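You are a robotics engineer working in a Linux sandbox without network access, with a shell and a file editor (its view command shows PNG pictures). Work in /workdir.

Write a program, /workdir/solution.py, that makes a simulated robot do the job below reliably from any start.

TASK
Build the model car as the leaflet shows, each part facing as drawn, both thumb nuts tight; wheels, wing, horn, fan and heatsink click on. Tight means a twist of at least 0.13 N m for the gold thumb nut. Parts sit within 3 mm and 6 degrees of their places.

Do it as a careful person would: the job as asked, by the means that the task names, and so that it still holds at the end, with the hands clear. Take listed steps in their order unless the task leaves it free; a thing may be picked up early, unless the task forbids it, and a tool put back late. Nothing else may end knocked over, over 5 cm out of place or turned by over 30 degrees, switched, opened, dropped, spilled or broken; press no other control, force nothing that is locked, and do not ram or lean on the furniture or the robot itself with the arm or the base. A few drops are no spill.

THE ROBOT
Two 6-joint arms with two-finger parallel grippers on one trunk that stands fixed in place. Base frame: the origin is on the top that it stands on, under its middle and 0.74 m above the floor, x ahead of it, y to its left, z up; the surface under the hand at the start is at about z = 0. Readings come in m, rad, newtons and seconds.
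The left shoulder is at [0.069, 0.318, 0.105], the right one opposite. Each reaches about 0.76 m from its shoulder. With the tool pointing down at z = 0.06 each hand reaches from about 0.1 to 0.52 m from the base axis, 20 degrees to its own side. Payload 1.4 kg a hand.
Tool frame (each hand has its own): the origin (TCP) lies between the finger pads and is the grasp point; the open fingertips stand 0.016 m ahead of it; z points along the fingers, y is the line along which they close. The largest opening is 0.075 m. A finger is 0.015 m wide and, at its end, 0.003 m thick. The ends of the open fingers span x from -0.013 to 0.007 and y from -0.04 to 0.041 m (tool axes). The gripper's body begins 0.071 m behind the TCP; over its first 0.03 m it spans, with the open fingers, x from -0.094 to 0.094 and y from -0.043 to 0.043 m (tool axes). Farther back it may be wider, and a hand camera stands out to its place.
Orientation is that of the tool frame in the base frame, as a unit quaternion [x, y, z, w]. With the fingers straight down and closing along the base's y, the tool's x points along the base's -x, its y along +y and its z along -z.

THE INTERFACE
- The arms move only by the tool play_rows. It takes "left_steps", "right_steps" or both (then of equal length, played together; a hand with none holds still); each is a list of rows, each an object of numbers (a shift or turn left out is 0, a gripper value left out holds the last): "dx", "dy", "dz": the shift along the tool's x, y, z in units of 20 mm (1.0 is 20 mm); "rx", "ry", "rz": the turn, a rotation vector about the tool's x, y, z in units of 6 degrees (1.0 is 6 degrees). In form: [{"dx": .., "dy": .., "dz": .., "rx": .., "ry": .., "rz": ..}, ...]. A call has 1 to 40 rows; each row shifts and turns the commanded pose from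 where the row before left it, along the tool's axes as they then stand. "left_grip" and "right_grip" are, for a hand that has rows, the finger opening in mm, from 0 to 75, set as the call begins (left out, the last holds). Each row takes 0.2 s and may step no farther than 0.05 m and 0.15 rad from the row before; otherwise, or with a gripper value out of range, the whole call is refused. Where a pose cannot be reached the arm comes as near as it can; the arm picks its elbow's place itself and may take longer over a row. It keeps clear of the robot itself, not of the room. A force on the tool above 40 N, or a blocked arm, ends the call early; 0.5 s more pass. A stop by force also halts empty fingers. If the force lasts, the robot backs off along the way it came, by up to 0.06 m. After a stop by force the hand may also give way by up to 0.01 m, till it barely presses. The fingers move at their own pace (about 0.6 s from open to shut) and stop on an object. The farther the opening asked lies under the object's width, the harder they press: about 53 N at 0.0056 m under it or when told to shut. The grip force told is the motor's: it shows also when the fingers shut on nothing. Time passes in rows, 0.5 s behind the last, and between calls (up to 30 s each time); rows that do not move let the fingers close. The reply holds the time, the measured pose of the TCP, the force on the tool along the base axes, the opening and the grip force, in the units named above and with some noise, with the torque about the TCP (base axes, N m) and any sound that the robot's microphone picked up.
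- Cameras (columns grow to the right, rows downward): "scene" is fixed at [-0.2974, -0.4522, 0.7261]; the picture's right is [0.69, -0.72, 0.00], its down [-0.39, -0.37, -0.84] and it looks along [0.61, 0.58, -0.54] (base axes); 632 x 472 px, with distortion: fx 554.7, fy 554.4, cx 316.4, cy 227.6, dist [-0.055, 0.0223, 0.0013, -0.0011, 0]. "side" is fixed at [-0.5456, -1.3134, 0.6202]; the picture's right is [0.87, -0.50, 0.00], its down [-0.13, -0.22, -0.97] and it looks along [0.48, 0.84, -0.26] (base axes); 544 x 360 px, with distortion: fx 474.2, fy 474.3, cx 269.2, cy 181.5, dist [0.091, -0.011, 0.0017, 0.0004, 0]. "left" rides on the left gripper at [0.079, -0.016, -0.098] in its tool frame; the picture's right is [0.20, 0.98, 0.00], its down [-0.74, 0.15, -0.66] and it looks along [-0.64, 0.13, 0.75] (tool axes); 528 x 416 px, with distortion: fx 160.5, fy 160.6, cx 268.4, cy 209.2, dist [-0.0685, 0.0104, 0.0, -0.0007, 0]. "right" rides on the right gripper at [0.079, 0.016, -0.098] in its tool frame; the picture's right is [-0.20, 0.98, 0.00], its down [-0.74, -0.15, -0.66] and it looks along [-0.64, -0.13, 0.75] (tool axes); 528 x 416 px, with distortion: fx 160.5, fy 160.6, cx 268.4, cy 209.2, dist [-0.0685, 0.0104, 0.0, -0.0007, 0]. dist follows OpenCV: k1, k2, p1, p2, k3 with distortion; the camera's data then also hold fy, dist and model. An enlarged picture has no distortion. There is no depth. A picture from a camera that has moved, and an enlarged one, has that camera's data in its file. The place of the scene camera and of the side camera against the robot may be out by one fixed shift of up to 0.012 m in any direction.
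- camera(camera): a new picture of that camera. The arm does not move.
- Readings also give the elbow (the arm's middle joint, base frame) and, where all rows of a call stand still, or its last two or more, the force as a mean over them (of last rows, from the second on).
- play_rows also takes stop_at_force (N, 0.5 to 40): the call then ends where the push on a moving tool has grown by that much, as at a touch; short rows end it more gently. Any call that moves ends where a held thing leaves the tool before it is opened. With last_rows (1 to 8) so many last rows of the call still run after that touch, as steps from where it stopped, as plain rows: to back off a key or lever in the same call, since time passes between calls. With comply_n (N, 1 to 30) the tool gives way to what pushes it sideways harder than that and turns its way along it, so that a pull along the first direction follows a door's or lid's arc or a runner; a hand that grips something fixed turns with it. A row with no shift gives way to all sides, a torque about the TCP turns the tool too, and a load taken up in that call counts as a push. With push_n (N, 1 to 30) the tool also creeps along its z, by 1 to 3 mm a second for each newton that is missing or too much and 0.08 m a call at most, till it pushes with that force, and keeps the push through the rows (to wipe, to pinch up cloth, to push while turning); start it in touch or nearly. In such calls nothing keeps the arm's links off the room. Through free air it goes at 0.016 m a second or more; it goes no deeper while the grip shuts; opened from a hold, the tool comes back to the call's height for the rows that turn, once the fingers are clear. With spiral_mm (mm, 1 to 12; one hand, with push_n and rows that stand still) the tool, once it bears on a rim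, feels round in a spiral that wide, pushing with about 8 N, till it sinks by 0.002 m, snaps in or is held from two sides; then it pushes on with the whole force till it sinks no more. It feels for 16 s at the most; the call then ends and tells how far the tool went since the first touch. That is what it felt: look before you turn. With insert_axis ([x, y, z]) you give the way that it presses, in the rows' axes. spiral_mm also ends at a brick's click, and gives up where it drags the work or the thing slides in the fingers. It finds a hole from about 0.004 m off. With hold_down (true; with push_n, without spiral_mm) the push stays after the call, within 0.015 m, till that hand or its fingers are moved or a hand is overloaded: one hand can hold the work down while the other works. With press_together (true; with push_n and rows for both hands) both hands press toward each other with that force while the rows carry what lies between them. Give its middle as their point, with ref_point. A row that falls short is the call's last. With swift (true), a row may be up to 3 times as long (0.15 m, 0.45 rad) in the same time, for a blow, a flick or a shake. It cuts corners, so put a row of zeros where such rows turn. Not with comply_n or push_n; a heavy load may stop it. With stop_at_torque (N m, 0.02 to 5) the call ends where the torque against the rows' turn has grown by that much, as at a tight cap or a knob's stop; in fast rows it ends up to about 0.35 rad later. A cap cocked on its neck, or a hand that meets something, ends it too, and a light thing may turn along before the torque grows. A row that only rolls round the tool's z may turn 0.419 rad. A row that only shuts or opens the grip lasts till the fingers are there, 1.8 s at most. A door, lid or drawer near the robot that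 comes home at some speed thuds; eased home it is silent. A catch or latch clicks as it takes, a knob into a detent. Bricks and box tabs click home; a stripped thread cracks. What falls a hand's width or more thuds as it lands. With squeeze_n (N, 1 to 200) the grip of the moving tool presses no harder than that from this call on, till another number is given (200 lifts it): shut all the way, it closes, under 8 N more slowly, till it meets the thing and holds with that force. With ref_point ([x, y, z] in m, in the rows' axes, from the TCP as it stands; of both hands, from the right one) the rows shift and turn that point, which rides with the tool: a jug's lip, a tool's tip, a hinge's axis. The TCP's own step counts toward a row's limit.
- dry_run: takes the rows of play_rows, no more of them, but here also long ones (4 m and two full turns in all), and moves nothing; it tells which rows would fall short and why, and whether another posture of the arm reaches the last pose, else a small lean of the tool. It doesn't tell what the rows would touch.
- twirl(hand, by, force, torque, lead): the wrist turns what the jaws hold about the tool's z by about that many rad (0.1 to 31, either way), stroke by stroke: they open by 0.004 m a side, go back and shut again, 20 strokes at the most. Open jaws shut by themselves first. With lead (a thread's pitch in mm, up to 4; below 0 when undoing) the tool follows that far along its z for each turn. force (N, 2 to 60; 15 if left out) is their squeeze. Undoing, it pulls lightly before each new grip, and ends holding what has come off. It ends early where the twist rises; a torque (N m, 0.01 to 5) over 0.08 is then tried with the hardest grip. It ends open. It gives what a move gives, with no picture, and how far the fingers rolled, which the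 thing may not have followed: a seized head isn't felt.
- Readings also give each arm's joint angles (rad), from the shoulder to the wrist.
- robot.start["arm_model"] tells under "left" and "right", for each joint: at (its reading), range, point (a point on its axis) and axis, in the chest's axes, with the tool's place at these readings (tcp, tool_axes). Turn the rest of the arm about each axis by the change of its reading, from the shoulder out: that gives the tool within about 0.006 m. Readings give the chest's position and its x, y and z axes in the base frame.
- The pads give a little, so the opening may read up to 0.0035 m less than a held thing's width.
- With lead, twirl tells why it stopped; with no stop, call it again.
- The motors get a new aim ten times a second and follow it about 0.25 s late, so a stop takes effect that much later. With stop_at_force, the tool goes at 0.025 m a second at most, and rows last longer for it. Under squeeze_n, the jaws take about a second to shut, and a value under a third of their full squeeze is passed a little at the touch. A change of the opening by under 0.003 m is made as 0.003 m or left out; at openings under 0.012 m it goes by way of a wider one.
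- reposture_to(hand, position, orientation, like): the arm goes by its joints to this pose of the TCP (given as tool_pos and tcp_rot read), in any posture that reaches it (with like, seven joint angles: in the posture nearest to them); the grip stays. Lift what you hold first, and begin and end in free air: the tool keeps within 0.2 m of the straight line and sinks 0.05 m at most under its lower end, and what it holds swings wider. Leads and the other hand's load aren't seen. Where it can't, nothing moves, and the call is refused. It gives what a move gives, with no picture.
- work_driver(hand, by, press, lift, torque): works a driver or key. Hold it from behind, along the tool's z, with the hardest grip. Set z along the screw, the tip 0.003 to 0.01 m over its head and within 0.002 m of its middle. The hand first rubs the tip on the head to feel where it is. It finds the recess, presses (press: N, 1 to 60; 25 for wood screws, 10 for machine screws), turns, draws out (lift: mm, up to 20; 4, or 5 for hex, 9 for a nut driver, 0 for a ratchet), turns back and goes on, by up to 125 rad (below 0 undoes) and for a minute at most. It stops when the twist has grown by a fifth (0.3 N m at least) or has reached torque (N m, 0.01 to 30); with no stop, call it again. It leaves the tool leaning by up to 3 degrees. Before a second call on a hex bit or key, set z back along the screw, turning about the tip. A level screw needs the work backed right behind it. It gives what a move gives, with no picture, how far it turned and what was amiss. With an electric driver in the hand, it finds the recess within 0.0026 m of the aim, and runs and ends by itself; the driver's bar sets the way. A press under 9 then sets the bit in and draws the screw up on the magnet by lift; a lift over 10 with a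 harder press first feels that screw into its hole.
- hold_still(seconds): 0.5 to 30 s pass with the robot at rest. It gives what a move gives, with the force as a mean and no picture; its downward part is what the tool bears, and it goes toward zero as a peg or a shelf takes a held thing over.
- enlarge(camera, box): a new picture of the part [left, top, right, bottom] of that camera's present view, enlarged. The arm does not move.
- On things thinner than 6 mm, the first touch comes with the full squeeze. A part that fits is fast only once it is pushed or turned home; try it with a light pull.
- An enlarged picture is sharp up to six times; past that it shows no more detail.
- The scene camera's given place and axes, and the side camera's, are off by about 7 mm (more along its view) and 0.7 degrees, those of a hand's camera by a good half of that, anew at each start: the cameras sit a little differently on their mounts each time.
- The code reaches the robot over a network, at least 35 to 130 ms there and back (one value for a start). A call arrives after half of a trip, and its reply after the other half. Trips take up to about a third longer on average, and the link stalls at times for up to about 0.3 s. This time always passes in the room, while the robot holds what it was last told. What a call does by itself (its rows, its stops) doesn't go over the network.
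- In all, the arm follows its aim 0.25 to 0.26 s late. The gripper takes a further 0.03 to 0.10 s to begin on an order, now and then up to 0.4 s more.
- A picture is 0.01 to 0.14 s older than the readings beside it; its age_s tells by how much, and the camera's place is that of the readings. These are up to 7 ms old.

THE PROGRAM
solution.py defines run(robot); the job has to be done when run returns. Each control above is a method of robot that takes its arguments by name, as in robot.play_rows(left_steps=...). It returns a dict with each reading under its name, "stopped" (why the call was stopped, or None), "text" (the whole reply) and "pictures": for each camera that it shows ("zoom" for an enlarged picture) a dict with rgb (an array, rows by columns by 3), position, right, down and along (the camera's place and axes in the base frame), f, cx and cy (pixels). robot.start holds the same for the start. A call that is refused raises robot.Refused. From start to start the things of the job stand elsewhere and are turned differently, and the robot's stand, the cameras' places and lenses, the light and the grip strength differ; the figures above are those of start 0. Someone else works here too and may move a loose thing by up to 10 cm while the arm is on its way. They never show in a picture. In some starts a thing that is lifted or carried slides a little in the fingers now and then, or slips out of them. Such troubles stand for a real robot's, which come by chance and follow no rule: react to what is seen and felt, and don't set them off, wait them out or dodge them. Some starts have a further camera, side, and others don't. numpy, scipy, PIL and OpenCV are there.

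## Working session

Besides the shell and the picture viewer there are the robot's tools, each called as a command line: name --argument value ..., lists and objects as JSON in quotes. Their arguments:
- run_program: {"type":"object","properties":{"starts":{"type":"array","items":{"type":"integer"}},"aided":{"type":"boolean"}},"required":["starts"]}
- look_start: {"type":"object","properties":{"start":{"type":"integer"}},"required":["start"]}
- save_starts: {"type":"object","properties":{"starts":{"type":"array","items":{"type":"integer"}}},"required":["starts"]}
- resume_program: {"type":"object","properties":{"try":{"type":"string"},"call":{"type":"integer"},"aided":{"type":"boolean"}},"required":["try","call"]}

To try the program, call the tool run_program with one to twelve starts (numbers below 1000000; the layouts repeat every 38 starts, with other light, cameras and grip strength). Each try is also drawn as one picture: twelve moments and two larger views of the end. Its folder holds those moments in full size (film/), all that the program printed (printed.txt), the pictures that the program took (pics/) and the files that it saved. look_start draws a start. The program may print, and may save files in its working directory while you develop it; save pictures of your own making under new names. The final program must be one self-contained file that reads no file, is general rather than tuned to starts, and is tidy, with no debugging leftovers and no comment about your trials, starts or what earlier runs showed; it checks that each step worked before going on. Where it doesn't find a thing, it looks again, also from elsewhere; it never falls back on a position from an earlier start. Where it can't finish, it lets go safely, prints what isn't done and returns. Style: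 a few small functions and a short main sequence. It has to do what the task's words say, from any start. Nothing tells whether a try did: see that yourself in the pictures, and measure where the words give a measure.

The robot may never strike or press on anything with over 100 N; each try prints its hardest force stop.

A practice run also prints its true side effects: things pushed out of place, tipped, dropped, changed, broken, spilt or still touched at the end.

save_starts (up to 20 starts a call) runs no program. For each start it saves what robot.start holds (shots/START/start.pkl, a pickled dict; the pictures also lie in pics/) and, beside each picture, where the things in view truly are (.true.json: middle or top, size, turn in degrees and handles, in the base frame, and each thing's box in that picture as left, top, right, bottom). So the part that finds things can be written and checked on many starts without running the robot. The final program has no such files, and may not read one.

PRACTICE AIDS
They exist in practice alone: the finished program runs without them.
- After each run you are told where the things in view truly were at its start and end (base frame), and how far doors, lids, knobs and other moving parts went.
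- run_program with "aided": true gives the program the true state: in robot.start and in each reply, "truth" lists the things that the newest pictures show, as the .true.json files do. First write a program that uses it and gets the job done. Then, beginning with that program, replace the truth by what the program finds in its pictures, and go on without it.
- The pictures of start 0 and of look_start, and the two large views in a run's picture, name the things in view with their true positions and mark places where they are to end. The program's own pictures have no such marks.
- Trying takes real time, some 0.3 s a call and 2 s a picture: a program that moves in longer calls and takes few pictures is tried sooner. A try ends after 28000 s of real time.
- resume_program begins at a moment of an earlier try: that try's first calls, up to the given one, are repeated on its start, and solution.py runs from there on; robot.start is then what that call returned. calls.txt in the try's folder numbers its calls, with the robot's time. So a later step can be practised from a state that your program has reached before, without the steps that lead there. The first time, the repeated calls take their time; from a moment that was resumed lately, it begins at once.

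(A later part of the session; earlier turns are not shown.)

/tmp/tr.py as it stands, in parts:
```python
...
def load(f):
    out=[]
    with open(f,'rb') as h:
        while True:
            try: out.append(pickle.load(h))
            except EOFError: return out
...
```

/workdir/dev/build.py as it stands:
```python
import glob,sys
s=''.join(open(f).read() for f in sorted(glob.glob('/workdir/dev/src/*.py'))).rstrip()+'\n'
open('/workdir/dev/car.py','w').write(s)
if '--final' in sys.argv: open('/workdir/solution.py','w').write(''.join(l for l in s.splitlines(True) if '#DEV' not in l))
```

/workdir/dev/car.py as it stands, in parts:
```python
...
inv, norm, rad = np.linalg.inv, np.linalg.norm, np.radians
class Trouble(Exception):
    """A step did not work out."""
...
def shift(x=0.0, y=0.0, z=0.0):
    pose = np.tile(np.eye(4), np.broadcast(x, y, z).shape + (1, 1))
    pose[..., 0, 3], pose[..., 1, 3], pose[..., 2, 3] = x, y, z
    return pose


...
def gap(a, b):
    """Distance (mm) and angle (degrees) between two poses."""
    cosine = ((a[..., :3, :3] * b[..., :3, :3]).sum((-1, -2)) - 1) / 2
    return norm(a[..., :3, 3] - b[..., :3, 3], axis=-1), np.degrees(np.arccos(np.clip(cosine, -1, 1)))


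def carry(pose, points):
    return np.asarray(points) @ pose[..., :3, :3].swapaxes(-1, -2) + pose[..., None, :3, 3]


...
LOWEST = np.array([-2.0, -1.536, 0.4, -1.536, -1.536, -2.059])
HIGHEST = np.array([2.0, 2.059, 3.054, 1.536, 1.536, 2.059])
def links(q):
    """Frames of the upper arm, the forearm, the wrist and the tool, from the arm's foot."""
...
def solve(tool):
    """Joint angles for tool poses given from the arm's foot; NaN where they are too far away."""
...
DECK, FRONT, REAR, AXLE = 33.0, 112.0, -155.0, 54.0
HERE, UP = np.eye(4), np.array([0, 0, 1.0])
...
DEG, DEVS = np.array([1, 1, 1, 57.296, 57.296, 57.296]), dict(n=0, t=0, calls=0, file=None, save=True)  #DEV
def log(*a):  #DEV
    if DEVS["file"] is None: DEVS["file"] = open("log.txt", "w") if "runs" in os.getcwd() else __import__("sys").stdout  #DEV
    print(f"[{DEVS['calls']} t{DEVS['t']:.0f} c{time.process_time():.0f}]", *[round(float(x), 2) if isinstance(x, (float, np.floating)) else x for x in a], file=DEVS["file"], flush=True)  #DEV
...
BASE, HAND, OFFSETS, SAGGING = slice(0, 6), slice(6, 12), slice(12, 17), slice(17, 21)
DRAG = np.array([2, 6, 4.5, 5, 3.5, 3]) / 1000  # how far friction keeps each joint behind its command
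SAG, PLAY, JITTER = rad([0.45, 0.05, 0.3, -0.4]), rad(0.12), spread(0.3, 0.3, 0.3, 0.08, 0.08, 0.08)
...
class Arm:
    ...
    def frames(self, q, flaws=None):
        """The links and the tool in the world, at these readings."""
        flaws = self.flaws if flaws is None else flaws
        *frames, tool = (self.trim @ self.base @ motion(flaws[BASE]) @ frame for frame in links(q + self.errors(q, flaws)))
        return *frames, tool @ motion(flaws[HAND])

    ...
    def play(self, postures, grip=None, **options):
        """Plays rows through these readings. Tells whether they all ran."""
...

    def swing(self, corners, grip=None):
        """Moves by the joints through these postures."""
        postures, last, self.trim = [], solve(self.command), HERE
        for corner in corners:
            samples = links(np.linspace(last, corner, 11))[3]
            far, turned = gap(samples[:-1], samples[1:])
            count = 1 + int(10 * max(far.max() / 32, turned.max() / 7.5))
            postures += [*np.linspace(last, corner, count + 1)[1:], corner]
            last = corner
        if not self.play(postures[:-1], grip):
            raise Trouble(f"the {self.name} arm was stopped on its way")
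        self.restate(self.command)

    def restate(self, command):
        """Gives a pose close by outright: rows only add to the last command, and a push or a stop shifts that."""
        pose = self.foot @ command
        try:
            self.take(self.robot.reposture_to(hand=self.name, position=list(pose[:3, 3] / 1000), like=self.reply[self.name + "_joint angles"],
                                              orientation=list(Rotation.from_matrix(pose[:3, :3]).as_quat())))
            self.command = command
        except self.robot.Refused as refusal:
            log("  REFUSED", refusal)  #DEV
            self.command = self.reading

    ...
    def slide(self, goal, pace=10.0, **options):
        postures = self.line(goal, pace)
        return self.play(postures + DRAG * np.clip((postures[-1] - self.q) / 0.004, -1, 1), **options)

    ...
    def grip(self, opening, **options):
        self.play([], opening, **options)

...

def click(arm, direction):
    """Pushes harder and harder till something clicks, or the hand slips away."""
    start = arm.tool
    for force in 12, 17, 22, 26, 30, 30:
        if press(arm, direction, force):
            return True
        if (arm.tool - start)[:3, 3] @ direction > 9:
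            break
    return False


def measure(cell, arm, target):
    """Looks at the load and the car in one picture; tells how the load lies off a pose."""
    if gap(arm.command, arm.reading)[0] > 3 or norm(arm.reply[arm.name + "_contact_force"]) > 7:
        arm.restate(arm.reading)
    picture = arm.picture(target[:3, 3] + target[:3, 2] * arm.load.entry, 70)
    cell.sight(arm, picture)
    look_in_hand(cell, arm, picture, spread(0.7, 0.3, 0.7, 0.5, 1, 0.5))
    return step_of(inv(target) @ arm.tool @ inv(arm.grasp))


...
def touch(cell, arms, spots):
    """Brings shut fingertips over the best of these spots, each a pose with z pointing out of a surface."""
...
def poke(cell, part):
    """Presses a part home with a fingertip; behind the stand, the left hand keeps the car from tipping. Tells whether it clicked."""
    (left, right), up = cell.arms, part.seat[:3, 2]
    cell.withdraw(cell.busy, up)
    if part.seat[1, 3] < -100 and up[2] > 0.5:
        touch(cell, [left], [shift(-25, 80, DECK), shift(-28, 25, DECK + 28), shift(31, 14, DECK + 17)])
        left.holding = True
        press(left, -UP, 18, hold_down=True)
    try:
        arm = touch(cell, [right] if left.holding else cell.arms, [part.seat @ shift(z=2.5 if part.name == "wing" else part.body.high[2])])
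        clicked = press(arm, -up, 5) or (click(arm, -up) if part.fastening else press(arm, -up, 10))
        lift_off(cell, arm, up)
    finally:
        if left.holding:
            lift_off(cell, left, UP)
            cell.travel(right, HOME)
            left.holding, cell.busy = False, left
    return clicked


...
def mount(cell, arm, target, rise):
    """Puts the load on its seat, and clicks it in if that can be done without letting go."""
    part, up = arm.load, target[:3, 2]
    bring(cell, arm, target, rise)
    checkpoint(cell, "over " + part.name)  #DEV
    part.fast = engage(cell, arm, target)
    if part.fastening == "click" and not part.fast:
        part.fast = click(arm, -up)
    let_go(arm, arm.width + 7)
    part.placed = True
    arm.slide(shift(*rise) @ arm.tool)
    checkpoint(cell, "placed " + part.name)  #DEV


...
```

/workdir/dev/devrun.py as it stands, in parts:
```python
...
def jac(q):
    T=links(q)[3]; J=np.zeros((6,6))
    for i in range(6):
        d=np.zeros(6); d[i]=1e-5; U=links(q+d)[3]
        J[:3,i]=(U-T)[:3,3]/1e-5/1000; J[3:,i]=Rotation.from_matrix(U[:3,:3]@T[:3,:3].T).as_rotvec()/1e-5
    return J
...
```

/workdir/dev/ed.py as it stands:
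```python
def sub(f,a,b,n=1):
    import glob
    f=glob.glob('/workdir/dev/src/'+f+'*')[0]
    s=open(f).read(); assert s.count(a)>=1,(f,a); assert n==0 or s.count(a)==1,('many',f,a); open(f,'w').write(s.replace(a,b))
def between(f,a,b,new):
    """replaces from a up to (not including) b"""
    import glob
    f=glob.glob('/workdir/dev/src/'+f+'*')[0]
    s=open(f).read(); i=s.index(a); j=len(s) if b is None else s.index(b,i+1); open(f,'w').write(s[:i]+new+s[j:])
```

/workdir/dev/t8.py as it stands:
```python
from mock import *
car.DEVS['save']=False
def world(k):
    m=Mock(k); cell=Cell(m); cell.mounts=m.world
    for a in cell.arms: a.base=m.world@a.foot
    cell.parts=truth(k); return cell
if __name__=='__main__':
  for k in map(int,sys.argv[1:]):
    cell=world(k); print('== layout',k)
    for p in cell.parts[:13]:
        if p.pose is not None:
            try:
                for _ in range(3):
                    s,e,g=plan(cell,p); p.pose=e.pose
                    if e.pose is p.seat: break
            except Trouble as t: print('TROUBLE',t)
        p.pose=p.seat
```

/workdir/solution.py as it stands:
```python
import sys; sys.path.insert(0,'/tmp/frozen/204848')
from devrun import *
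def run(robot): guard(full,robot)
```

```bash
cd /workdir && cat dev/devrun.py dev/starts.py dev/t10.py && cat dev/full dev/res dev/lg dev/sm
```

```text
"""Dev harness: counts calls, saves and restores checkpoints."""
import sys, pickle, traceback, os
sys.path.insert(0,'/workdir/dev')
import car
from car import *
car.print=lambda *a:None
class Proxy:
    def __init__(s, robot): s._r=robot; s.start=robot.start; s.Refused=robot.Refused
    def __getattr__(s, k):
        if k.startswith('_'): raise AttributeError(k)
        f=getattr(s._r,k)
        def g(**a):
            DEVS['calls']+=1
            return f(**a)
        return g
    def __reduce__(s): return (type(None),())
def resume(robot, run, call):
    import glob
    f=glob.glob(f'/workdir/runs/{run}/ck{call:04d}_*.pkl')[0]
    cell=pickle.load(open(f,'rb')); cell.robot=Proxy(robot); DEVS['calls']=call
    refresh(cell)
    for a in cell.arms:
        a.robot=cell.robot; old=a.tool; a.take(robot.start)
    return cell
def guard(f,*a):
    try: return f(*a)
    except Exception: log('CRASH',traceback.format_exc())
def startno(): return int(os.getcwd().split('start')[-1].split('_')[0])
def compare(cell):
    from mock import truth
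    T=truth(startno())
    for p in cell.parts:
        if p.slot is not None: continue
        c=[t for t in T if t.name==p.name and t.pose is not None]
        if p.pose is None: log('CMP',p.name,'MISSING',[t.pose[:2,3] for t in c]); continue
        if not c: log('CMP',p.name,'no truth',p.pose[:3,3]); continue
        t=min(c,key=lambda t:norm(t.middle-p.middle)); log('CMP',p.name,p.middle-t.middle,gap(p.pose@p.folds,t.pose)[1].min())
def offline(run, tag):
    import glob
    f=sorted(glob.glob(f'/workdir/runs/*{run}*/ck*{tag}*.pkl'))[-1]; DEVS['save']=False
    cell=pickle.load(open(f,'rb')); refresh(cell); return cell
def refresh(cell):
    for a in cell.arms: a.__dict__.setdefault('shunned',[]); a.__dict__.setdefault('holding',False); cell.__dict__.setdefault('rod_rack',HERE); a.__dict__.setdefault('belief',(0*a.flaws,np.diag(FLAWS**-2)))
    for p,n in zip(cell.parts,kit()):
        for k,v in n.__dict__.items():
            if k not in p.__dict__ or k not in ('pose','fitted','home'): setattr(p,k,v)
def why(cell,arm,part,pose,way,slack=8,top=6,wanted=None):
    G=(pose@part.folds[:,None]@part.grasps); W=np.broadcast_to(part.widths,G.shape[:2]); m=np.ones(G.shape[:2],bool)&(True if wanted is None else wanted); G=G[m]; W=np.minimum(W[m]+slack,75)
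    Q=np.array([arm.joints(shift(*o)@G) for o in along(np.array(way,float),12)]); ok=~np.isnan(Q[...,0]).any(0); print(arm.name,'reachable at 0:',(~np.isnan(Q[0,:,0])).sum(),'all way:',ok.sum(),'of',len(G))
    if not ok.any(): return
    sc=cell.scene(arm,part); Q=Q[:,ok]; G=G[ok]; W=W[ok]; R=np.array([arm.room(q,sc,W) for q in Q]); nf=arm.balls[:,4].nonzero()[0].size; R[...,nf:]-=3; best=R.min((0,2))
    names={id(TABLE):'TABLE',id(CHASSIS):'CHASSIS',id(RACKS):'RACKS',id(ROD_RACK):'ROD_RACK',id(ROOM):'ROOM',id(TRUNK):'TRUNK',id(FOOT):'FOOT'}
    for i in np.argsort(-best)[:top]:
        k,b=np.unravel_index(R[:,i].argmin(),R[:,i].shape); r=[arm.room(Q[k,i],[e],W[i])[b] for e in sc]; e=sc[np.argmin(r)]
        print('  room',best[i].round(1),'tilt',np.degrees(np.arccos(-G[i,2,2])).round(),'step',k,'ball',b,'finger' if b<nf else arm.balls[b,:3] if b<len(arm.balls) else 'arm',('SELF' if arm.room(Q[k,i],[],W[i])[b]<=min(r) else names.get(id(e[0]),getattr(e[0],'name','other'))),np.degrees(Q[k,i]).round(),'own',arm.room(Q[0,i],[(part.body,pose)],W[i]).min().round(1))
def jac(q):
    T=links(q)[3]; J=np.zeros((6,6))
    for i in range(6):
        d=np.zeros(6); d[i]=1e-5; U=links(q+d)[3]
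        J[:3,i]=(U-T)[:3,3]/1e-5/1000; J[3:,i]=Rotation.from_matrix(U[:3,:3]@T[:3,:3].T).as_rotvec()/1e-5
    return J
def tell(arm,tag=''):
    W=np.r_[arm.reply[arm.name+'_contact_force'],arm.reply[arm.name+'_ft_torque']]; e=solve(arm.command)-arm.q; tau=-jac(arm.q).T@W
    log(tag,'W',W,'e',e*1000,'tau',tau,'K',np.round(tau/e),'tool',arm.tool[:3,3],arm.reply.get('heard'))
def full(robot,first=0,cell=None):
    if cell is None:
        cell=Cell(Proxy(robot)); get_bearings(cell); checkpoint(cell,'bearings')
        try: survey(cell,cell.parts)
        except Trouble as t: log('TROUBLE',t)
        compare(cell); checkpoint(cell,'survey')
    for p in cell.parts[first:]:
        if not p.fitted and not install(cell,p): log('GIVEUP',p.name); break
    for arm in cell.arms: cell.make_way(arm)
    log('END',sum(p.fitted for p in cell.parts),[p.name for p in cell.parts if not p.fitted][:1])
from cal import *
import json
L=json.load(open('/workdir/dev/layouts.json'))
def chassis_at(k):
    c=[t for t in L[str(k%38)] if 'aerial' in t['name']][0]['centre']; return np.round((np.array(c[:2])*1000-[84,257])/10)*10
def startpic(k,cam):
    s=pickle.load(open(f'/workdir/shots/{k}/start.pkl','rb'))['pictures'].get(cam)
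    if s is None: return None
    T=np.eye(4); T[:3]=np.c_[s['right'],s['down'],s['along'],np.array(s['position'])*1000]
    return Picture(s,shift(*-chassis_at(k),0)@T)
def vload(f):
    d=pickle.load(open(f,'rb')); p=Picture(dict(rgb=cv2.imdecode(d['png'],1),f=d['focal'][0],fy=d['focal'][1],cx=d['centre'][0]+.5,cy=d['centre'][1]+.5,dist=d['lens']),d['pose']); p.at=d['at']; p.extra=d.get('extra'); return p
def others_of(p):
    K={q.name:q.body for q in kit()}; K.update(TABLE=TABLE,CHASSIS=CHASSIS,RACKS=RACKS,ROD_RACK=ROD_RACK,ROOM=ROOM)
    return [(K[b] if isinstance(b,str) else b,q) for b,q in p.extra]
from t8 import *
car.log=lambda *a:None
import re
names={id(TABLE):'TABLE',id(CHASSIS):'CHASSIS',id(RACKS):'RACKS',id(ROD_RACK):'ROD_RACK',id(ROOM):'ROOM',id(TRUNK):'TRUNK',id(FOOT):'FOOT'}
def hard():
    k=None
    for l in open('/tmp/t8.txt'):
        if l.startswith('== layout'): k=int(l.split()[2])
        if l.startswith('TROUBLE'): yield k,re.search('takes the (.*) to',l)[1]
def setup(k,name,nth=0):
    cell=world(k); p=[q for q in cell.parts if q.name==name][nth]
    for q in cell.parts[:cell.parts.index(p)]: q.pose=q.seat
    return cell,p
if __name__=='__main__':
  for k,name in hard():
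   for nth in range(1+(name=='thumb nut')):
    cell,p=setup(k,name,nth)
    if p.pose is None: continue
    a=cell.arms[0]; skin=carry(p.pose,p.skin); sc=cell.scene(a,p)[1:]
    near=sorted((round(clearance([e],skin,0,40.).min()),names.get(id(e[0]),getattr(e[0],'name','limb'))) for e in sc)[:2]
    ways=ways_out(cell,a,p,p.pose); c=[min([Stop(cell,a,p,p.pose,w,8).costs.min() for w in ways] or [-1]) for a in cell.arms]
    if nth+(name=='thumb nut') and min(c)<50: continue
    print(k,name[:8],p.middle[:2].round(),'feet',[round(norm(p.middle[:2]-a.base[:2,3])) for a in cell.arms],*[f'{n[:7]}:{d}' for d,n in near if d<40],'ways',len(ways),round(norm(ways[0][1][:2])) if ways else '',np.round(c,1))
#!/bin/bash
# freezes the present build for a batch and writes a wrapper that runs it whole
cd /workdir; python3 dev/build.py; d=/tmp/frozen/$(date +%H%M%S); mkdir -p $d; cp dev/car.py dev/devrun.py $d; sed -i "s#sys.path.insert(0,'/workdir/dev')#sys.path.append('/workdir/dev')#" $d/devrun.py
cat > solution.py <<F
import sys; sys.path.insert(0,'$d')
from devrun import *
def run(robot): guard(full,robot)
F
#!/bin/bash
# res run tag from to : writes a solution.py that resumes at a checkpoint; prints try and call
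d=$(ls -d /workdir/runs/*$1* | tail -1); f=$(ls $d/ck*$2*.pkl | tail -${N:-1} | head -1); n=$((10#$(basename $f | cut -c3-6)))
cat > /workdir/solution.py <<F
import sys; sys.path.insert(0,'/workdir/dev')
from devrun import *
def go(robot):
    cell=resume(robot,'$(basename $d)',$n)
    $3
def run(robot): guard(go,robot)
F
echo $(basename $d) $n
#!/bin/bash
# lg [run] : log without the survey noise; X = more to leave out, N = lines, W = width
d=${1:-$(ls -d /workdir/runs/* | tail -1)}; [ -d "$d" ] || d=$(ls -d /workdir/runs/*$1* | tail -1)
grep -v "suspect\|\] view \|sight \|direct \|CMP\|${X:-in hand\|look }" $d/log.txt | sed 's/  */ /g; s/\[ /[/g; s/ t[0-9]* c[0-9]*\]/]/' | cut -c1-${W:-150} | sed -n "${F:-1},\$p" | head -${N:-60}
#!/bin/bash
# sm batch : troubles and the end of these runs
for d in /workdir/runs/$1*; do echo "== $(basename $d) fitted $(grep -c FITTED $d/log.txt) $(tail -1 $d/log.txt | cut -c1-100)"
grep "TROUBLE\|GIVEUP\|Error\|MISSING\|REFUSED\|stopped in\|NOTE.*left the\|out of reach" $d/log.txt | grep -v "sank and bears" | sed 's/  */ /g; s/ t[0-9]* c[0-9]*\]/]/; s/TROUBLE //' | cut -c1-${W:-110} | uniq -f1 | head -${N:-8}; done
```

```bash
cd /workdir/dev && export OMP_NUM_THREADS=1 && python3 build.py && cat t8.py && time python3 t10.py 2>&1 | sed 's/  */ /g' | cut -c1-120
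```

```text
from mock import *
car.DEVS['save']=False
def world(k):
    m=Mock(k); cell=Cell(m); cell.mounts=m.world
    for a in cell.arms: a.base=m.world@a.foot
    cell.parts=truth(k); return cell
if __name__=='__main__':
  for k in map(int,sys.argv[1:]):
    cell=world(k); print('== layout',k)
    for p in cell.parts[:13]:
        if p.pose is not None:
            try:
                for _ in range(3):
                    s,e,g=plan(cell,p); p.pose=e.pose
                    if e.pose is p.seat: break
            except Trouble as t: print('TROUBLE',t)
        p.pose=p.seat
1 bumper [165. 388.] feet [509, 872] ROD_RAC:27 ways 1 0 [inf inf]
2 heatsink [113. -65.] feet [555, 516] ROOM:22 CHASSIS:27 ways 1 0 [inf inf]
2 bumper [169. 373.] feet [509, 862] ROD_RAC:23 ways 1 0 [inf inf]
4 speed co [247. 250.] feet [605, 971] ROOM:25 ways 1 0 [inf inf]
4 fan [ 36. 470.] feet [542, 1065] ROOM:22 ways 1 0 [inf inf]
4 heatsink [ -45. -120.] feet [342, 500] CHASSIS:14 motor:18 ways 7 30 [inf inf]
5 battery [ -54. -180.] feet [314, 528] CHASSIS:6 motor:25 ways 7 40 [inf inf]
7 receiver [-27. 167.] feet [320, 582] CHASSIS:14 ways 9 40 [inf inf]
7 horn [-77. -43.] feet [402, 383] CHASSIS:2 battery:28 ways 1 0 [inf inf]
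8 bumper [-76. 456.] feet [593, 1164] ROOM:32 ways 1 0 [inf inf]
8 wing [ 58. -164.] feet [397, 645] CHASSIS:3 RACKS:21 ways 1 60 [inf inf]
9 receiver [115. 448.] feet [617, 1120] ways 1 0 [inf inf]
9 bumper [187. 292.] feet [584, 1014] ROOM:25 ways 1 0 [inf inf]
10 receiver [193. 400.] feet [745, 1245] ROOM:12 ways 1 0 [inf inf]
10 speed co [ 46. 447.] feet [689, 1236] ROOM:39 ways 1 0 [inf inf]
10 thumb nu [149. 299.] feet [643, 1135] ROD_RAC:23 ways 1 0 [inf inf]
12 battery [ 52. -164.] feet [294, 588] CHASSIS:6 motor:18 ways 2 50 [inf inf]
13 horn [ -88. -127.] feet [283, 514] CHASSIS:25 ways 1 0 [inf inf]
14 heatsink [ 309. -322.] feet [942, 646] ROOM:29 ways 1 0 [inf inf]
15 motor [ 220. -263.] feet [766, 554] ROOM:16 RACKS:37 ways 1 0 [inf inf]
17 servo [195. 418.] feet [659, 1128] ROOM:18 ways 1 0 [inf inf]
18 thumb nu [ -32. -174.] feet [535, 336] CHASSIS:16 motor:31 ways 9 30 [inf inf]
19 thumb nu [ 22. 153.] feet [414, 520] CHASSIS:16 bumper:19 ways 9 50 [inf inf]
22 bumper [165. 368.] feet [635, 1114] ROD_RAC:27 ROOM:27 ways 1 0 [inf inf]
23 speed co [206. 308.] feet [537, 833] ROOM:29 ways 1 0 [inf inf]
24 horn [ 72. 104.] feet [435, 592] CHASSIS:7 servo:37 ways 9 20 [inf inf]
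24 heatsink [ 208. -245.] feet [745, 545] ROOM:17 RACKS:25 ways 1 0 [inf inf]
25 fan [165. 465.] feet [633, 1111] ROOM:29 ways 1 0 [inf inf]
25 bumper [-58. 151.] feet [284, 733] CHASSIS:9 ways 8 30 [inf inf]
26 speed co [ 94. 441.] feet [572, 1119] ROD_RAC:35 ways 1 0 [inf inf]
27 bumper [-34. 425.] feet [517, 1083] ROD_RAC:36 ways 1 0 [inf inf]
29 speed co [ 8. 169.] feet [352, 776] CHASSIS:6 ways 9 40 [inf inf]
29 bumper [126. 457.] feet [598, 1087] ROOM:24 ways 1 0 [inf inf]
30 heatsink [ 62. -153.] feet [654, 400] CHASSIS:14 motor:32 ways 9 30 [inf inf]
30 thumb nu [ -52. -125.] feet [568, 297] CHASSIS:16 motor:30 ways 9 20 [inf inf]
31 receiver [196. 382.] feet [526, 807] ROOM:23 ways 1 0 [inf inf]
31 bumper [-68. 185.] feet [321, 491] CHASSIS:16 ways 1 0 [inf inf]
31 thumb nu [ -26. -140.] feet [594, 317] CHASSIS:16 motor:19 ways 9 50 [inf inf]
33 heatsink [ -23. -137.] feet [524, 294] CHASSIS:14 motor:16 ways 9 60 [inf inf]
34 horn [-11. 128.] feet [324, 731] CHASSIS:19 ways 9 50 [inf inf]
35 thumb nu [-37. 116.] feet [298, 620] CHASSIS:16 bumper:24 ways 8 40 [inf inf]
36 servo [ 74. 449.] feet [442, 877] ways 1 0 [inf inf]
36 heatsink [ -32. -169.] feet [531, 339] CHASSIS:14 motor:22 ways 9 50 [inf inf]
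real	1m51.442s
user	1m50.385s
sys	0m0.796s
```

```bash
cd /workdir && cat dev/ed.py && ls runs/036_start3/*.pkl | grep ck | xargs -n1 basename | tr '\n' ' ' && F=18 N=40 dev/lg 036_start3
```

```text
def sub(f,a,b,n=1):
    import glob
    f=glob.glob('/workdir/dev/src/'+f+'*')[0]
    s=open(f).read(); assert s.count(a)>=1,(f,a); assert n==0 or s.count(a)==1,('many',f,a); open(f,'w').write(s.replace(a,b))
def between(f,a,b,new):
    """replaces from a up to (not including) b"""
    import glob
    f=glob.glob('/workdir/dev/src/'+f+'*')[0]
    s=open(f).read(); i=s.index(a); j=len(s) if b is None else s.index(b,i+1); open(f,'w').write(s[:i]+new+s[j:])
ck0050_bearings.pkl ck0098_survey.pkl ck0138_over_servo.pkl ck0163_placed_servo.pkl ck0165_done_servo.pkl ck0182_over_receiver.pkl ck0203_placed_receiver.pkl ck0205_done_receiver.pkl ck0222_over_speed_controller.pkl ck0240_placed_speed_controller.pkl ck0242_done_speed_controller.pkl ck0257_over_motor.pkl ck0280_placed_motor.pkl ck0282_done_motor.pkl ck0297_over_battery.pkl ck0323_placed_battery.pkl ck0325_done_battery.pkl ck0341_over_fan.pkl ck0362_placed_fan.pkl ck0363_done_fan.pkl ck0400_over_horn.pkl ck0428_placed_horn.pkl ck0460_trouble.pkl ck0561_trouble.pkl ck0606_trouble.pkl ck0686_trouble.pkl ck0858_trouble.pkl ck1031_trouble.pkl ck1212_trouble.pkl ck1377_trouble.pkl [164] INSPECT servo 0.71 [0.95 0.12 -0.74 0.32 -0.59 0.16]
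[165] FITTED servo
[165] plan receiver left total 5.62 seat way [0. 0. 40.] width 26 tilt 36.0 awk 2.25 0.73 2.64
[178] gripped 25.1 of 26 opening 50 near [0. 0. 14.29] [-0.12 0.26 -1.83]
[195] aligned [0.53 -0.28 8.7 -0.21 -0.15 -0.02]
[196] entering [0.41 -0.17 6.31 -0.07 0.03 -0.07]
[198] pressed 5 {} moved [-0.44 -0.29 -0.1 ] F [1.5, -0.5, 4.0]
[200] pushed [0.54 -0.96 3.1 1.42 0.36 0.17]
[204] INSPECT receiver 0.76 [-0.56 -1.24 0.98 -1.03 2.57 1.77]
[205] FITTED receiver
[205] plan speed controller right total 3.75 seat way [0. 0. 40.] width 40 tilt 0.0 awk 1.63 0.57 1.55
[218] gripped 39.0 of 40 opening 64 near [0. 0. 17.14] [0.57 1.2 0.07]
[223] slid? 0.57 0.58 [0.19 0.04 -0.13 -0.29 -0.3 -0.06]
[225] slid? 0.58 0.59 [0.03 -0.01 -0.1 -0.12 0.06 -0.05]
[232] aligned [-0.04 -0.2 9.34 -0.23 0.08 -0.12]
[233] entering [-0.56 -0.43 5.74 -0.23 0.08 -0.17]
[235] pressed 5 {} moved [0.8 0.01 -0.22] F [5.8, 3.2, 6.0]
[237] slid? 0.6 0.6 [-0.24 -0. 0.32 0.08 -0.33 -0.04]
[237] pushed [0.08 0.22 0.15 0.15 -0.3 0.24]
[241] INSPECT speed controller 0.5 [-0.08 0.23 0.11 0.06 -0.19 0.51]
[242] FITTED speed controller
[242] plan motor right total 3.6 seat way [0. 0. 40.] width 36.0 tilt 0.0 awk 0.53 0.36 2.71
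[252] gripped 35.0 of 36.0 opening 60.0 near [0. 0. 25.71] [-0.4 -0.67 -0.91]
[254] slid? 0.48 0.52 [-0.29 0.07 0.29 0.41 -0.3 0.1 ]
[258] slid? 0.51 0.59 [-0.26 -0.13 1.05 0.08 0.78 0.22]
[261] slid? 0.54 0.56 [0.09 0.08 -0.3 0.03 -0.14 -0.08]
[270] aligned [0.64 -0.09 9.02 -0.08 0. 0.06]
[274] entering [-0.47 -0.73 5.15 -0.13 0.17 -0.09]
[276] pressed 5 {} moved [-0.17 -0.04 -0.29] F [3.9, 0.3, 3.4]
[277] slid? 0.52 0.54 [0.03 0.11 -0.08 0. -0.14 -0.19]
[277] pushed [-0.22 0.02 1.16 -0.05 -0.09 0.27]
[281] INSPECT motor 0.64 [-0.35 -0.08 1.66 -0.17 0.08 -0.01]
[282] FITTED motor
[282] plan battery right total 3.55 seat way [0. 0. 40.] width 46 tilt 0.0 awk 1.63 0.49 1.42
[292] gripped 45.4 of 46 opening 70 near [0. 0. 17.14] [0.69 0.72 -0.56]
[313] aligned [-1.45 -0.66 7.06 -0.17 0.41 -0.07]
[317] entering [-0.3 0.07 4.22 -0.06 0.13 0.04]
[319] pressed 5 {} moved [-0.03 0.07 -0. ] F [2.3, 2.5, 4.3]
[320] pushed [-0.41 0.31 0.46 -0.16 0.42 0.03]
[324] INSPECT battery 0.75 [-0.38 0.29 0.45 -0.05 0.31 0.07]
```

```bash
cd /workdir/dev && cat > /tmp/e.py <<'E'
import sys; sys.path.insert(0,'/workdir/dev')
from ed import *
sub('50','''DRAG = np''','''STIFFNESS = np.array([80, 80, 80, 10, 10, 10])  # N m/rad
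DRAG = np''')
between('50','    def swing(self','    def restate(self','''    def through(self, corners):
        """Postures, a row apart, that lead by the joints from the command through these corners."""
        postures, last = [], solve(self.command)
        for corner in corners:
            samples = links(np.linspace(last, corner, 11))[3]
            far, turned = gap(samples[:-1], samples[1:])
            count = 1 + int(10 * max(far.max() / 32, turned.max() / 7.5))
            postures += [*np.linspace(last, corner, count + 1)[1:], corner]
            last = corner
        return postures

    def swing(self, corners, grip=None):
        self.trim = HERE
        if not self.play(self.through(corners)[:-1], grip):
            raise Trouble(f"the {self.name} arm was stopped on its way")
        self.restate(self.command)

    def bear(self, rest, point, force):
        """Commands the soft joints so far beyond a posture that the hand presses at a point with just that force."""
        nudges = self.frames(rest + np.eye(6) / 1000)[3] @ inv(self.frames(rest)[3])
        torques = (carry(nudges, [point])[:, 0] - point) @ force
        return self.play(self.through([np.clip(rest + torques / STIFFNESS, LOWEST + 0.01, HIGHEST - 0.01)]))

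''')
between('90','def click(arm','def measure(','''def click(arm, point, direction):
    """Pushes harder and harder till something clicks, or the hand slips away."""
    start, rest = arm.tool, arm.q
    for force in 7, 14, 19, 24, 28, 32, 35:
        ran, clicked, moved = arm.bear(rest, point, force * direction), bool(arm.reply.get("heard")), (arm.tool - start)[:3, 3]
        log("  bore", force, "moved", moved, gap(arm.tool, start)[1], "F", arm.reply[arm.name + "_contact_force"])  #DEV
        if clicked or not ran or moved @ direction > 9 or norm(np.cross(moved, direction)) > 4:
            break
    arm.bear(arm.q, point, 0 * direction)
    return clicked


''')
sub('90','part.fast = click(arm, -up)','part.fast = click(arm, target[:3, 3], -up)')
sub('90','(click(arm, -up) if part.fastening','(click(arm, carry(arm.tool, [(3.5, 0, 16)])[0], -up) if part.fastening')
E
python3 /tmp/e.py && python3 build.py && cd .. && F=60 N=30 dev/lg 036_start3 && dev/res 036_start3 over_horn "p=cell.parts[6]; a=cell.busy; log('grasp',step_of(a.grasp)*DEG, a.name); engage(cell,a,p.seat); show('eng',a.picture(p.seat[:3,3],40)); log('click',click(a,p.seat[:3,3],-UP)); show('aft',a.picture(p.seat[:3,3],40)); log(measure(cell,a,p.seat)*DEG)"
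```

```text
[337] gripped 26.8 of 28 opening 52 near [0. 0. 11.43] [0.72 -0.84 0. ]
[343] slid? 0.6 0.61 [-0.94 0.4 1.66 -0.18 -1.15 0.24]
[346] slid? 0.53 0.55 [-0.07 -0.09 0.03 0.06 0.24 -0.06]
[349] aligned [0.11 -0.02 4.78 -0.07 -0.14 -0.01]
[353] entering [-0.05 0.07 0.6 0.09 0.03 -0.02]
[355] pressed 5 {} moved [0.5 -0.55 -0.22] F [3.1, -2.1, 4.1]
[356] slid? 0.52 0.5 [-3.23 0.16 2.5 -0.17 2.97 -0.19]
[356] pushed [-1.38 2.13 0.28 0.41 0.66 -0.01]
[357] pressed 12 {} moved [-0.44 -0.76 -0.35] F [3.6, -1.7, 8.1]
[358] pressed 17 {} moved [-2.3 -1.24 -1.36] F [3.3, -0.3, 10.7]
[359] NOTE left None ['heard: snap'] F [1.4, 0.1, 13.8]
[359] pressed 22 {} moved [-0.48 0.87 -1.29] F [1.4, 0.1, 13.8]
[363] FITTED fan
[363] plan horn left total 13.25 [-132.38 -115.42] way [0. 0. 40.] width 16 tilt 24.0 awk 1.91 2.83 2.83
[374] gripped 14.8 of 16 opening 40 near [0. 0. 14.29] [0.63 -0.3 0.77]
[380] pressed 3 {} moved [-0.09 0.14 -7.49] F [1.3, -4.0, 2.0]
[383] plan horn right total 6.47 seat way [0. 0. 40.] width 16 tilt 12.0 awk 1.7 2.27 2.49
[396] gripped 14.8 of 16 opening 40 near [0. 0. 14.29] [-1.76 -0.44 -0.51]
[398] slid? 0.56 0.58 [0.09 -0.4 0.62 0.51 -2.85 0.26]
[406] slid? 0.55 0.59 [0.07 -0.18 -0.34 -0.04 0.38 0.07]
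[414] aligned [-0.16 -0.12 8.16 -0.02 0.1 0.07]
[416] entering [-0.08 0.03 5.35 0.02 0.05 0. ]
[418] pressed 5 {} moved [-0.42 -0.37 -0.72] F [2.6, 2.4, 4.2]
[419] pushed [1.05 0.36 -0.52 0.59 -0.53 -0.5 ]
[420] pressed 12 {} moved [-0.27 -0.25 -1.29] F [1.9, 1.2, 8.4]
[421] pressed 17 {} moved [0.28 0.23 0. ] F [2.0, 2.1, 11.0]
[422] pressed 22 {} moved [-0.31 -0.08 -1.1 ] F [1.2, 1.1, 15.9]
[423] pressed 26 {} moved [-0.15 0.03 -1.29] F [-0.1, -0.4, 20.6]
[424] pressed 30 {} moved [-0.17 -0.24 -0.52] F [-1.1, -1.1, 22.9]
[425] pressed 30 {} moved [0.19 -0.03 -0.46] F [-3.3, -3.2, 24.6]
036_start3 400
```

resume_program --try "036_start3" --call 400

```text
start 3: the program crashed; ended at 472 s after 0 calls; force stops 0; side effects: car horn is still touched; picture: runs/037_start3/film.png
truly, at the start (base frame, m): car motor middle [0.164, -0.159, 0.022], turned 29.0 degrees; steering servo middle [0.299, -0.022, 0.017], turned 84.0 degrees; yellow receiver middle [0.443, 0.379, 0.009], turned 71.0 degrees; green speed controller middle [0.081, 0.133, 0.012], turned 83.0 degrees; hardcase battery middle [0.23, -0.308, 0.012], turned -1.0 degrees; battery strap middle [0.245, -0.07, 0.012], turned -90.0 degrees; front bumper middle [0.332, 0.314, 0.008], turned 12.0 degrees; body post middle [0.475, 0.29, 0.04], turned -90.0 degrees; body post middle [0.475, 0.24, 0.04], turned -90.0 degrees; aerial tube middle [0.474, 0.187, 0.061], turned -90.0 degrees; motor heatsink middle [0.466, -0.259, 0.009], turned -58.0 degrees; steering horn middle [0.548, 0.321, 0.006], turned 118.0 degrees; cooling fan middle [0.521, 0.373, 0.006], turned 112.0 degrees; gold thumb nut middle [0.274, 0.122, 0.007], turned 160.0 degrees; gold thumb nut middle [0.323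, 0.124, 0.007], turned -104.0 degrees; rear wing middle [0.232, -0.425, 0.011], turned -63.0 degrees
truly, at the end (base frame, m): car motor middle [0.384, -0.197, 0.055], turned -90.0 degrees; steering servo middle [0.421, -0.002, 0.05], turned -90.0 degrees; yellow receiver middle [0.421, -0.056, 0.042], turned -89.0 degrees; green speed controller middle [0.422, -0.113, 0.045], turned 90.0 degrees; hardcase battery middle [0.362, -0.077, 0.045], turned 90.0 degrees; battery strap middle [0.245, -0.07, 0.012], turned -90.0 degrees; front bumper middle [0.332, 0.314, 0.008], turned 12.0 degrees; body post middle [0.475, 0.29, 0.04], turned -90.0 degrees; body post middle [0.475, 0.24, 0.04], turned -90.0 degrees; aerial tube middle [0.474, 0.187, 0.061], turned -90.0 degrees; motor heatsink middle [0.466, -0.259, 0.009], turned -58.0 degrees; steering horn middle [0.412, 0.007, 0.089], turned -91.0 degrees; cooling fan middle [0.422, -0.113, 0.059], turned 0.0 degrees; gold thumb nut middle [0.274, 0.122, 0.007], turned 160.0 degrees; gold thumb nut middle [0.323, 0.124, 0.007], turned -104.0 degrees; rear wing middle [0.232, -0.425, 0.011], turned -63.0 degrees
Traceback (most recent call last):
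  File "/workdir/dev/devrun.py", line 26, in guard
    try: return f(*a)
                ~^^^^
  File "solution.py", line 5, in go
    p=cell.parts[6]; a=cell.busy; log('grasp',step_of(a.grasp)*DEG, a.name); engage(cell,a,p.seat); show('eng',a.picture(p.seat[:3,3],40)); log('click',click(a,p.seat[:3,3],-UP)); show('aft',a.picture(p.seat[:3,3],40)); log(measure(cell,a,p.seat)*DEG)
                                  ~~~^^^^^^^^^^^^^^^^^^^^^^^^^^^^^^^^^^^^^^
  File "/workdir/dev/car.py", line 556, in log
    print(f"[{DEVS['calls']} t{DEVS['t']:.0f} c{time.process_time():.0f}]", *[round(float(x), 2) if isinstance(x, (float, np.floating)) else x for x in a], file=DEVS["file"], flush=True)  #DEV
    ~~~~~^^^^^^^^^^^^^^^^^^^^^^^^^^^^^^^^^^^^^^^^^^^^^^^^^^^^^^^^^^^^^^^^^^^^^^^^^^^^^^^^^^^^^^^^^^^^^^^^^^^^^^^^^^^^^^^^^^^^^^^^^^^^^^^^^^^^^^^^^^^^^^^^^^^^^^^^^^^^^^^^^^^^^^^^^^^^^^^^^
TypeError: <lambda>() got an unexpected keyword argument 'file'

During handling of the above exception, another exception occurred:

Traceback (most recent call last):
  File "solution.py", line 6, in run
    def run(robot): guard(go,robot)
                    ~~~~~^^^^^^^^^^
  File "/workdir/dev/devrun.py", line 27, in guard
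    except Exception: log('CRASH',traceback.format_exc())
                      ~~~^^^^^^^^^^^^^^^^^^^^^^^^^^^^^^^^
  File "/workdir/dev/car.py", line 556, in log
    print(f"[{DEVS['calls']} t{DEVS['t']:.0f} c{time.process_time():.0f}]", *[round(float(x), 2) if isinstance(x, (float, np.floating)) else x for x in a], file=DEVS["file"], flush=True)  #DEV
    ~~~~~^^^^^^^^^^^^^^^^^^^^^^^^^^^^^^^^^^^^^^^^^^^^^^^^^^^^^^^^^^^^^^^^^^^^^^^^^^^^^^^^^^^^^^^^^^^^^^^^^^^^^^^^^^^^^^^^^^^^^^^^^^^^^^^^^^^^^^^^^^^^^^^^^^^^^^^^^^^^^^^^^^^^^^^^^^^^^^^^^
TypeError: <lambda>() got an unexpected keyword argument 'file'
```

```bash
cd /workdir && dev/lg; ls runs | tail -1; cat dev/mv
```

```text
037_start3
#!/bin/bash
# mv run cols scale n n n ... : montage of numbered pictures
d=$(ls -d /workdir/runs/*$1* | tail -1); c=$2; s=$3; shift 3; f=""
for n in "$@"; do f="$f $(ls $d/v$(printf %03d $n)_*.jpg)"; done
python3 /workdir/dev/mont.py /tmp/a.png $c $s $f
```

```bash
cd /workdir/dev && cat > /tmp/e.py <<'E'
import sys; sys.path.insert(0,'/workdir/dev')
from ed import *
sub('45','    print(f"[{DEVS','    __import__("builtins").print(f"[{DEVS')
E
python3 /tmp/e.py && python3 build.py
```

```text
(no output)
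```

resume_program --try "036_start3" --call 400

```text
start 3: the program ran to its end; ended at 525 s after 47 calls; force stops 0; side effects: car horn is still touched; picture: runs/038_start3/film.png
truly, at the start (base frame, m): car motor middle [0.164, -0.159, 0.022], turned 29.0 degrees; steering servo middle [0.299, -0.022, 0.017], turned 84.0 degrees; yellow receiver middle [0.443, 0.379, 0.009], turned 71.0 degrees; green speed controller middle [0.081, 0.133, 0.012], turned 83.0 degrees; hardcase battery middle [0.23, -0.308, 0.012], turned -1.0 degrees; battery strap middle [0.245, -0.07, 0.012], turned -90.0 degrees; front bumper middle [0.332, 0.314, 0.008], turned 12.0 degrees; body post middle [0.475, 0.29, 0.04], turned -90.0 degrees; body post middle [0.475, 0.24, 0.04], turned -90.0 degrees; aerial tube middle [0.474, 0.187, 0.061], turned -90.0 degrees; motor heatsink middle [0.466, -0.259, 0.009], turned -58.0 degrees; steering horn middle [0.548, 0.321, 0.006], turned 118.0 degrees; cooling fan middle [0.521, 0.373, 0.006], turned 112.0 degrees; gold thumb nut middle [0.274, 0.122, 0.007], turned 160.0 degrees; gold thumb nut middle [0.323, 0.124, 0.007], turned -104.0 degrees; rear wing middle [0.232, -0.425, 0.011], turned -63.0 degrees
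truly, at the end (base frame, m): car motor middle [0.384, -0.196, 0.055], turned -90.0 degrees; steering servo middle [0.421, -0.001, 0.05], turned -90.0 degrees; yellow receiver middle [0.421, -0.056, 0.042], turned -89.0 degrees; green speed controller middle [0.422, -0.112, 0.045], turned 90.0 degrees; hardcase battery middle [0.362, -0.077, 0.045], turned 90.0 degrees; battery strap middle [0.245, -0.07, 0.012], turned -90.0 degrees; front bumper middle [0.332, 0.314, 0.008], turned 12.0 degrees; body post middle [0.475, 0.29, 0.04], turned -90.0 degrees; body post middle [0.475, 0.24, 0.04], turned -90.0 degrees; aerial tube middle [0.474, 0.187, 0.061], turned -90.0 degrees; motor heatsink middle [0.466, -0.259, 0.009], turned -58.0 degrees; steering horn middle [0.412, 0.009, 0.068], turned -90.0 degrees; cooling fan middle [0.422, -0.112, 0.059], turned 0.0 degrees; gold thumb nut middle [0.274, 0.122, 0.007], turned 160.0 degrees; gold thumb nut middle [0.323, 0.124, 0.007], turned -104.0 degrees; rear wing middle [0.232, -0.425, 0.011], turned -63.0 degrees
```

```bash
cd /workdir && dev/lg; ls runs/038*/*.jpg | xargs -n1 basename | tr '\n' ' '
```

```text
[400] grasp [-1.37 0.31 18.83 -0.75 170.59 1.08] right
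[410] aligned [-0.22 0.31 8.02 0.14 -0.12 0.06]
[411] entering [-0.43 0.16 4.36 0.08 -0.03 -0.06]
[413] pressed 5 {} moved [-0.45 -0.39 -0.34] F [5.5, 4.8, 7.5]
[415] pushed [-0.56 0.36 4.56 0.83 0.42 -0.23]
[416] NOTE right None ['the right tool went since the first touch: [0.0001, 0.0001, -0.0003]'] F [0.9, 0.2, 9.9]
[416] pressed 5 {'spiral_mm': 3} moved [-0.02 0.37 -2.22] F [0.9, 0.2, 9.9]
[418] pushed [-0.39 0.72 4.42 3.62 -3.14 -0.33]
[422] slid? 0.55 0.59 [0.4 -0.1 -0.71 -0.08 0.38 0.42]
[434] aligned [-0.67 0.29 7.13 -0.03 0.1 0.02]
[436] entering [-0.56 0.27 4.93 0.04 0.02 0.03]
[438] pressed 5 {} moved [-0.02 -0.11 -0.1 ] F [6.9, 6.0, 6.2]
[440] pushed [1.01 0.91 3.77 0.72 -0.78 0.04]
[442] bore 7 moved [-0.3 -0.8 -5.43] 0.86 F [-2.0, -2.3, 5.3]
[443] NOTE right None ['heard: snap'] F [-6.5, -6.2, 9.2]
[443] bore 14 moved [-0.26 -0.87 -7.39] 0.72 F [-6.5, -6.2, 9.2]
[444] NOTE right None ['heard: pop'] F [-8.0, -9.3, -4.0]
[444] click True
[447] [0.83 0.49 -0.1 0.24 -0.78 -0.15]
v001_hand_horn.jpg v002_hand_horn.jpg v003_hand_horn.jpg v004_hand_horn.jpg v005_hand_horn.jpg v006_hand_horn.jpg v007_hand_horn.jpg v008_eng.jpg v009_aft.jpg v010_hand_horn.jpg 
```

```bash
cd /workdir/dev && cat > /tmp/x.py <<'E'
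import sys; sys.path.insert(0,'/workdir/dev')
from devrun import *
f=open('/workdir/runs/038_start3/trace.pkl','rb')
while True:
    try: d=pickle.load(f)
    except EOFError: break
    if d['call']<436: continue
    e=d['cmd'][-1]-d['q']; J=jac(d['q']); W=-np.linalg.solve(J.T,STIFFNESS*e)
    print(d['call'],len(d['cmd']),'e',(e*1000).round(),'pred',W[:3].round(1),W[3:].round(2),'F',d['force'],'cmd-q',(links(d['cmd'][-1])[3]-links(d['q'])[3])[:3,3].round(1),'pos',links(d['q'])[3][:3,3].round(1))
E
python3 /tmp/x.py; tail -22 ../runs/038_start3/calls.txt | cut -c1-170; ./mv 038 2 1 8 9
```

```text
436 1 e [ 0. -4.  3. -3.  1. -2.] pred [5.2 4.5 2.9] [-1.14  1.31 -0.  ] F [-1.9, -2.5, -1.2] cmd-q [ 0.3 -0.1  0.9] pos [359.4 314.6 -17.1]
437 3 e [  1. -14.  37. -24.   1.  -1.] pred [44.3 38.4 27.4] [-9.78 11.13  0.06] F [2.8, 3.1, 2.6] cmd-q [-0.8 -0.3 -2.7] pos [360.3 315.9 -18.7]
438 3 e [  2.  14. -15.  14.   1.   1.] pred [-20.1 -17.9 -11.4] [ 4.58 -5.11 -0.01] F [6.9, 6.0, 6.2] cmd-q [-1.   0.  -2.7] pos [360.5 315.6 -18.7]
442 2 e [ 1. 26. 24. -4.  2.  0.] pred [ 9.2  7.8 10.6] [-2.03  2.3   0.01] F [-2.0, -2.3, 5.3] cmd-q [ -3.8  -3.  -17.9] pos [360.  314.5 -24.3]
443 2 e [-3. 74. 22. 15.  4.  0.] pred [-16.1 -13.5   2.6] [ 3.37 -4.03  0.  ] F [-6.5, -6.2, 9.2] cmd-q [ -7.6  -9.1 -38.9] pos [358.8 315.9 -26.2]
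444 3 e [ -1.  -2.  17. -13.   0.  -3.] pred [16.2 14.6 10.6] [-3.72  4.14 -0.03] F [-8.0, -9.3, -4.0] cmd-q [ 0.1 -0.5 -3.2] pos [358.7 316.4 -23. ]
426 509.1 s play_rows
427 509.9 s play_rows
428 510.6 s play_rows
429 511.5 s play_rows
430 512.3 s play_rows
431 513.0 s play_rows
432 513.8 s play_rows
433 514.6 s play_rows
434 515.4 s play_rows
435 516.3 s play_rows
436 517.1 s play_rows
437 518.2 s play_rows
438 519.4 s play_rows
439 520.2 s reposture_to
440 520.2 s enlarge
441 520.5 s enlarge
442 521.5 s play_rows
443 522.5 s play_rows
444 523.6 s play_rows
445 523.7 s enlarge
446 524.5 s reposture_to
447 524.5 s enlarge
```

View /tmp/a.png

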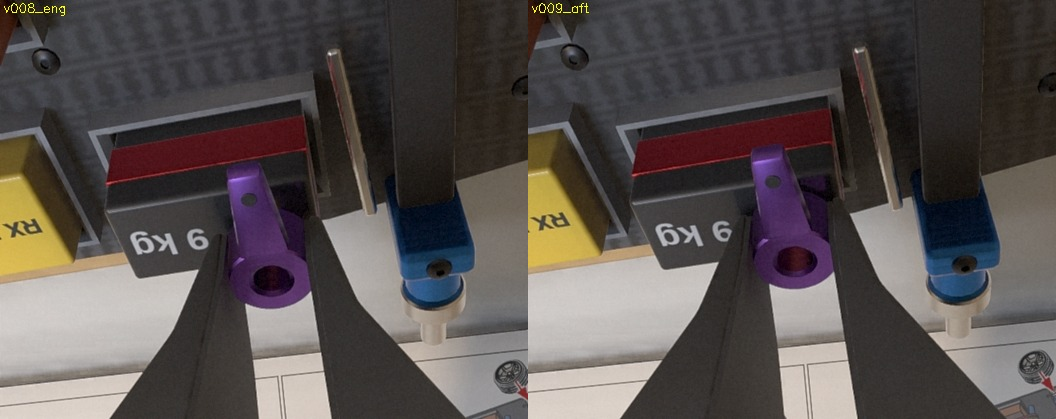

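```bash
cd /workdir && cat > dev/x3.py <<'E'
from devrun import *
def go(cell):
    a=touch(cell,cell.arms[:1],[shift(-25,80,DECK)])
    def t(tag): log(tag,'cmd-q',(a.command-a.reading)[:3,3],'e',((solve(a.command)-a.q)*1000).round(),'F',a.reply[a.name+'_contact_force'],'tip',carry(a.tool,[(3.5,0,16)])[0],a.reply['stopped'])
    t('over'); log('q',np.degrees(a.q))
    for top in 14,24,35:
        a.slide(shift(z=-8)@a.tool,3); t('touch'); p=carry(a.tool,[(3.5,0,16)])[0]
        for f in 7,14,19,24,28,32,35:
            if f>top: break
            a.bear(a.q,p,-f*UP); t(f)
        a.grip(0); t('wait')
        a.bear(a.q,p,0*UP); t('eased')
        a.slide(shift(z=8)@a.tool); t('up'); a.restate(a.command); t('restated')
E
dev/res 036_start3 done_fan "import x3; x3.go(cell)"
```

```text
036_start3 363
```

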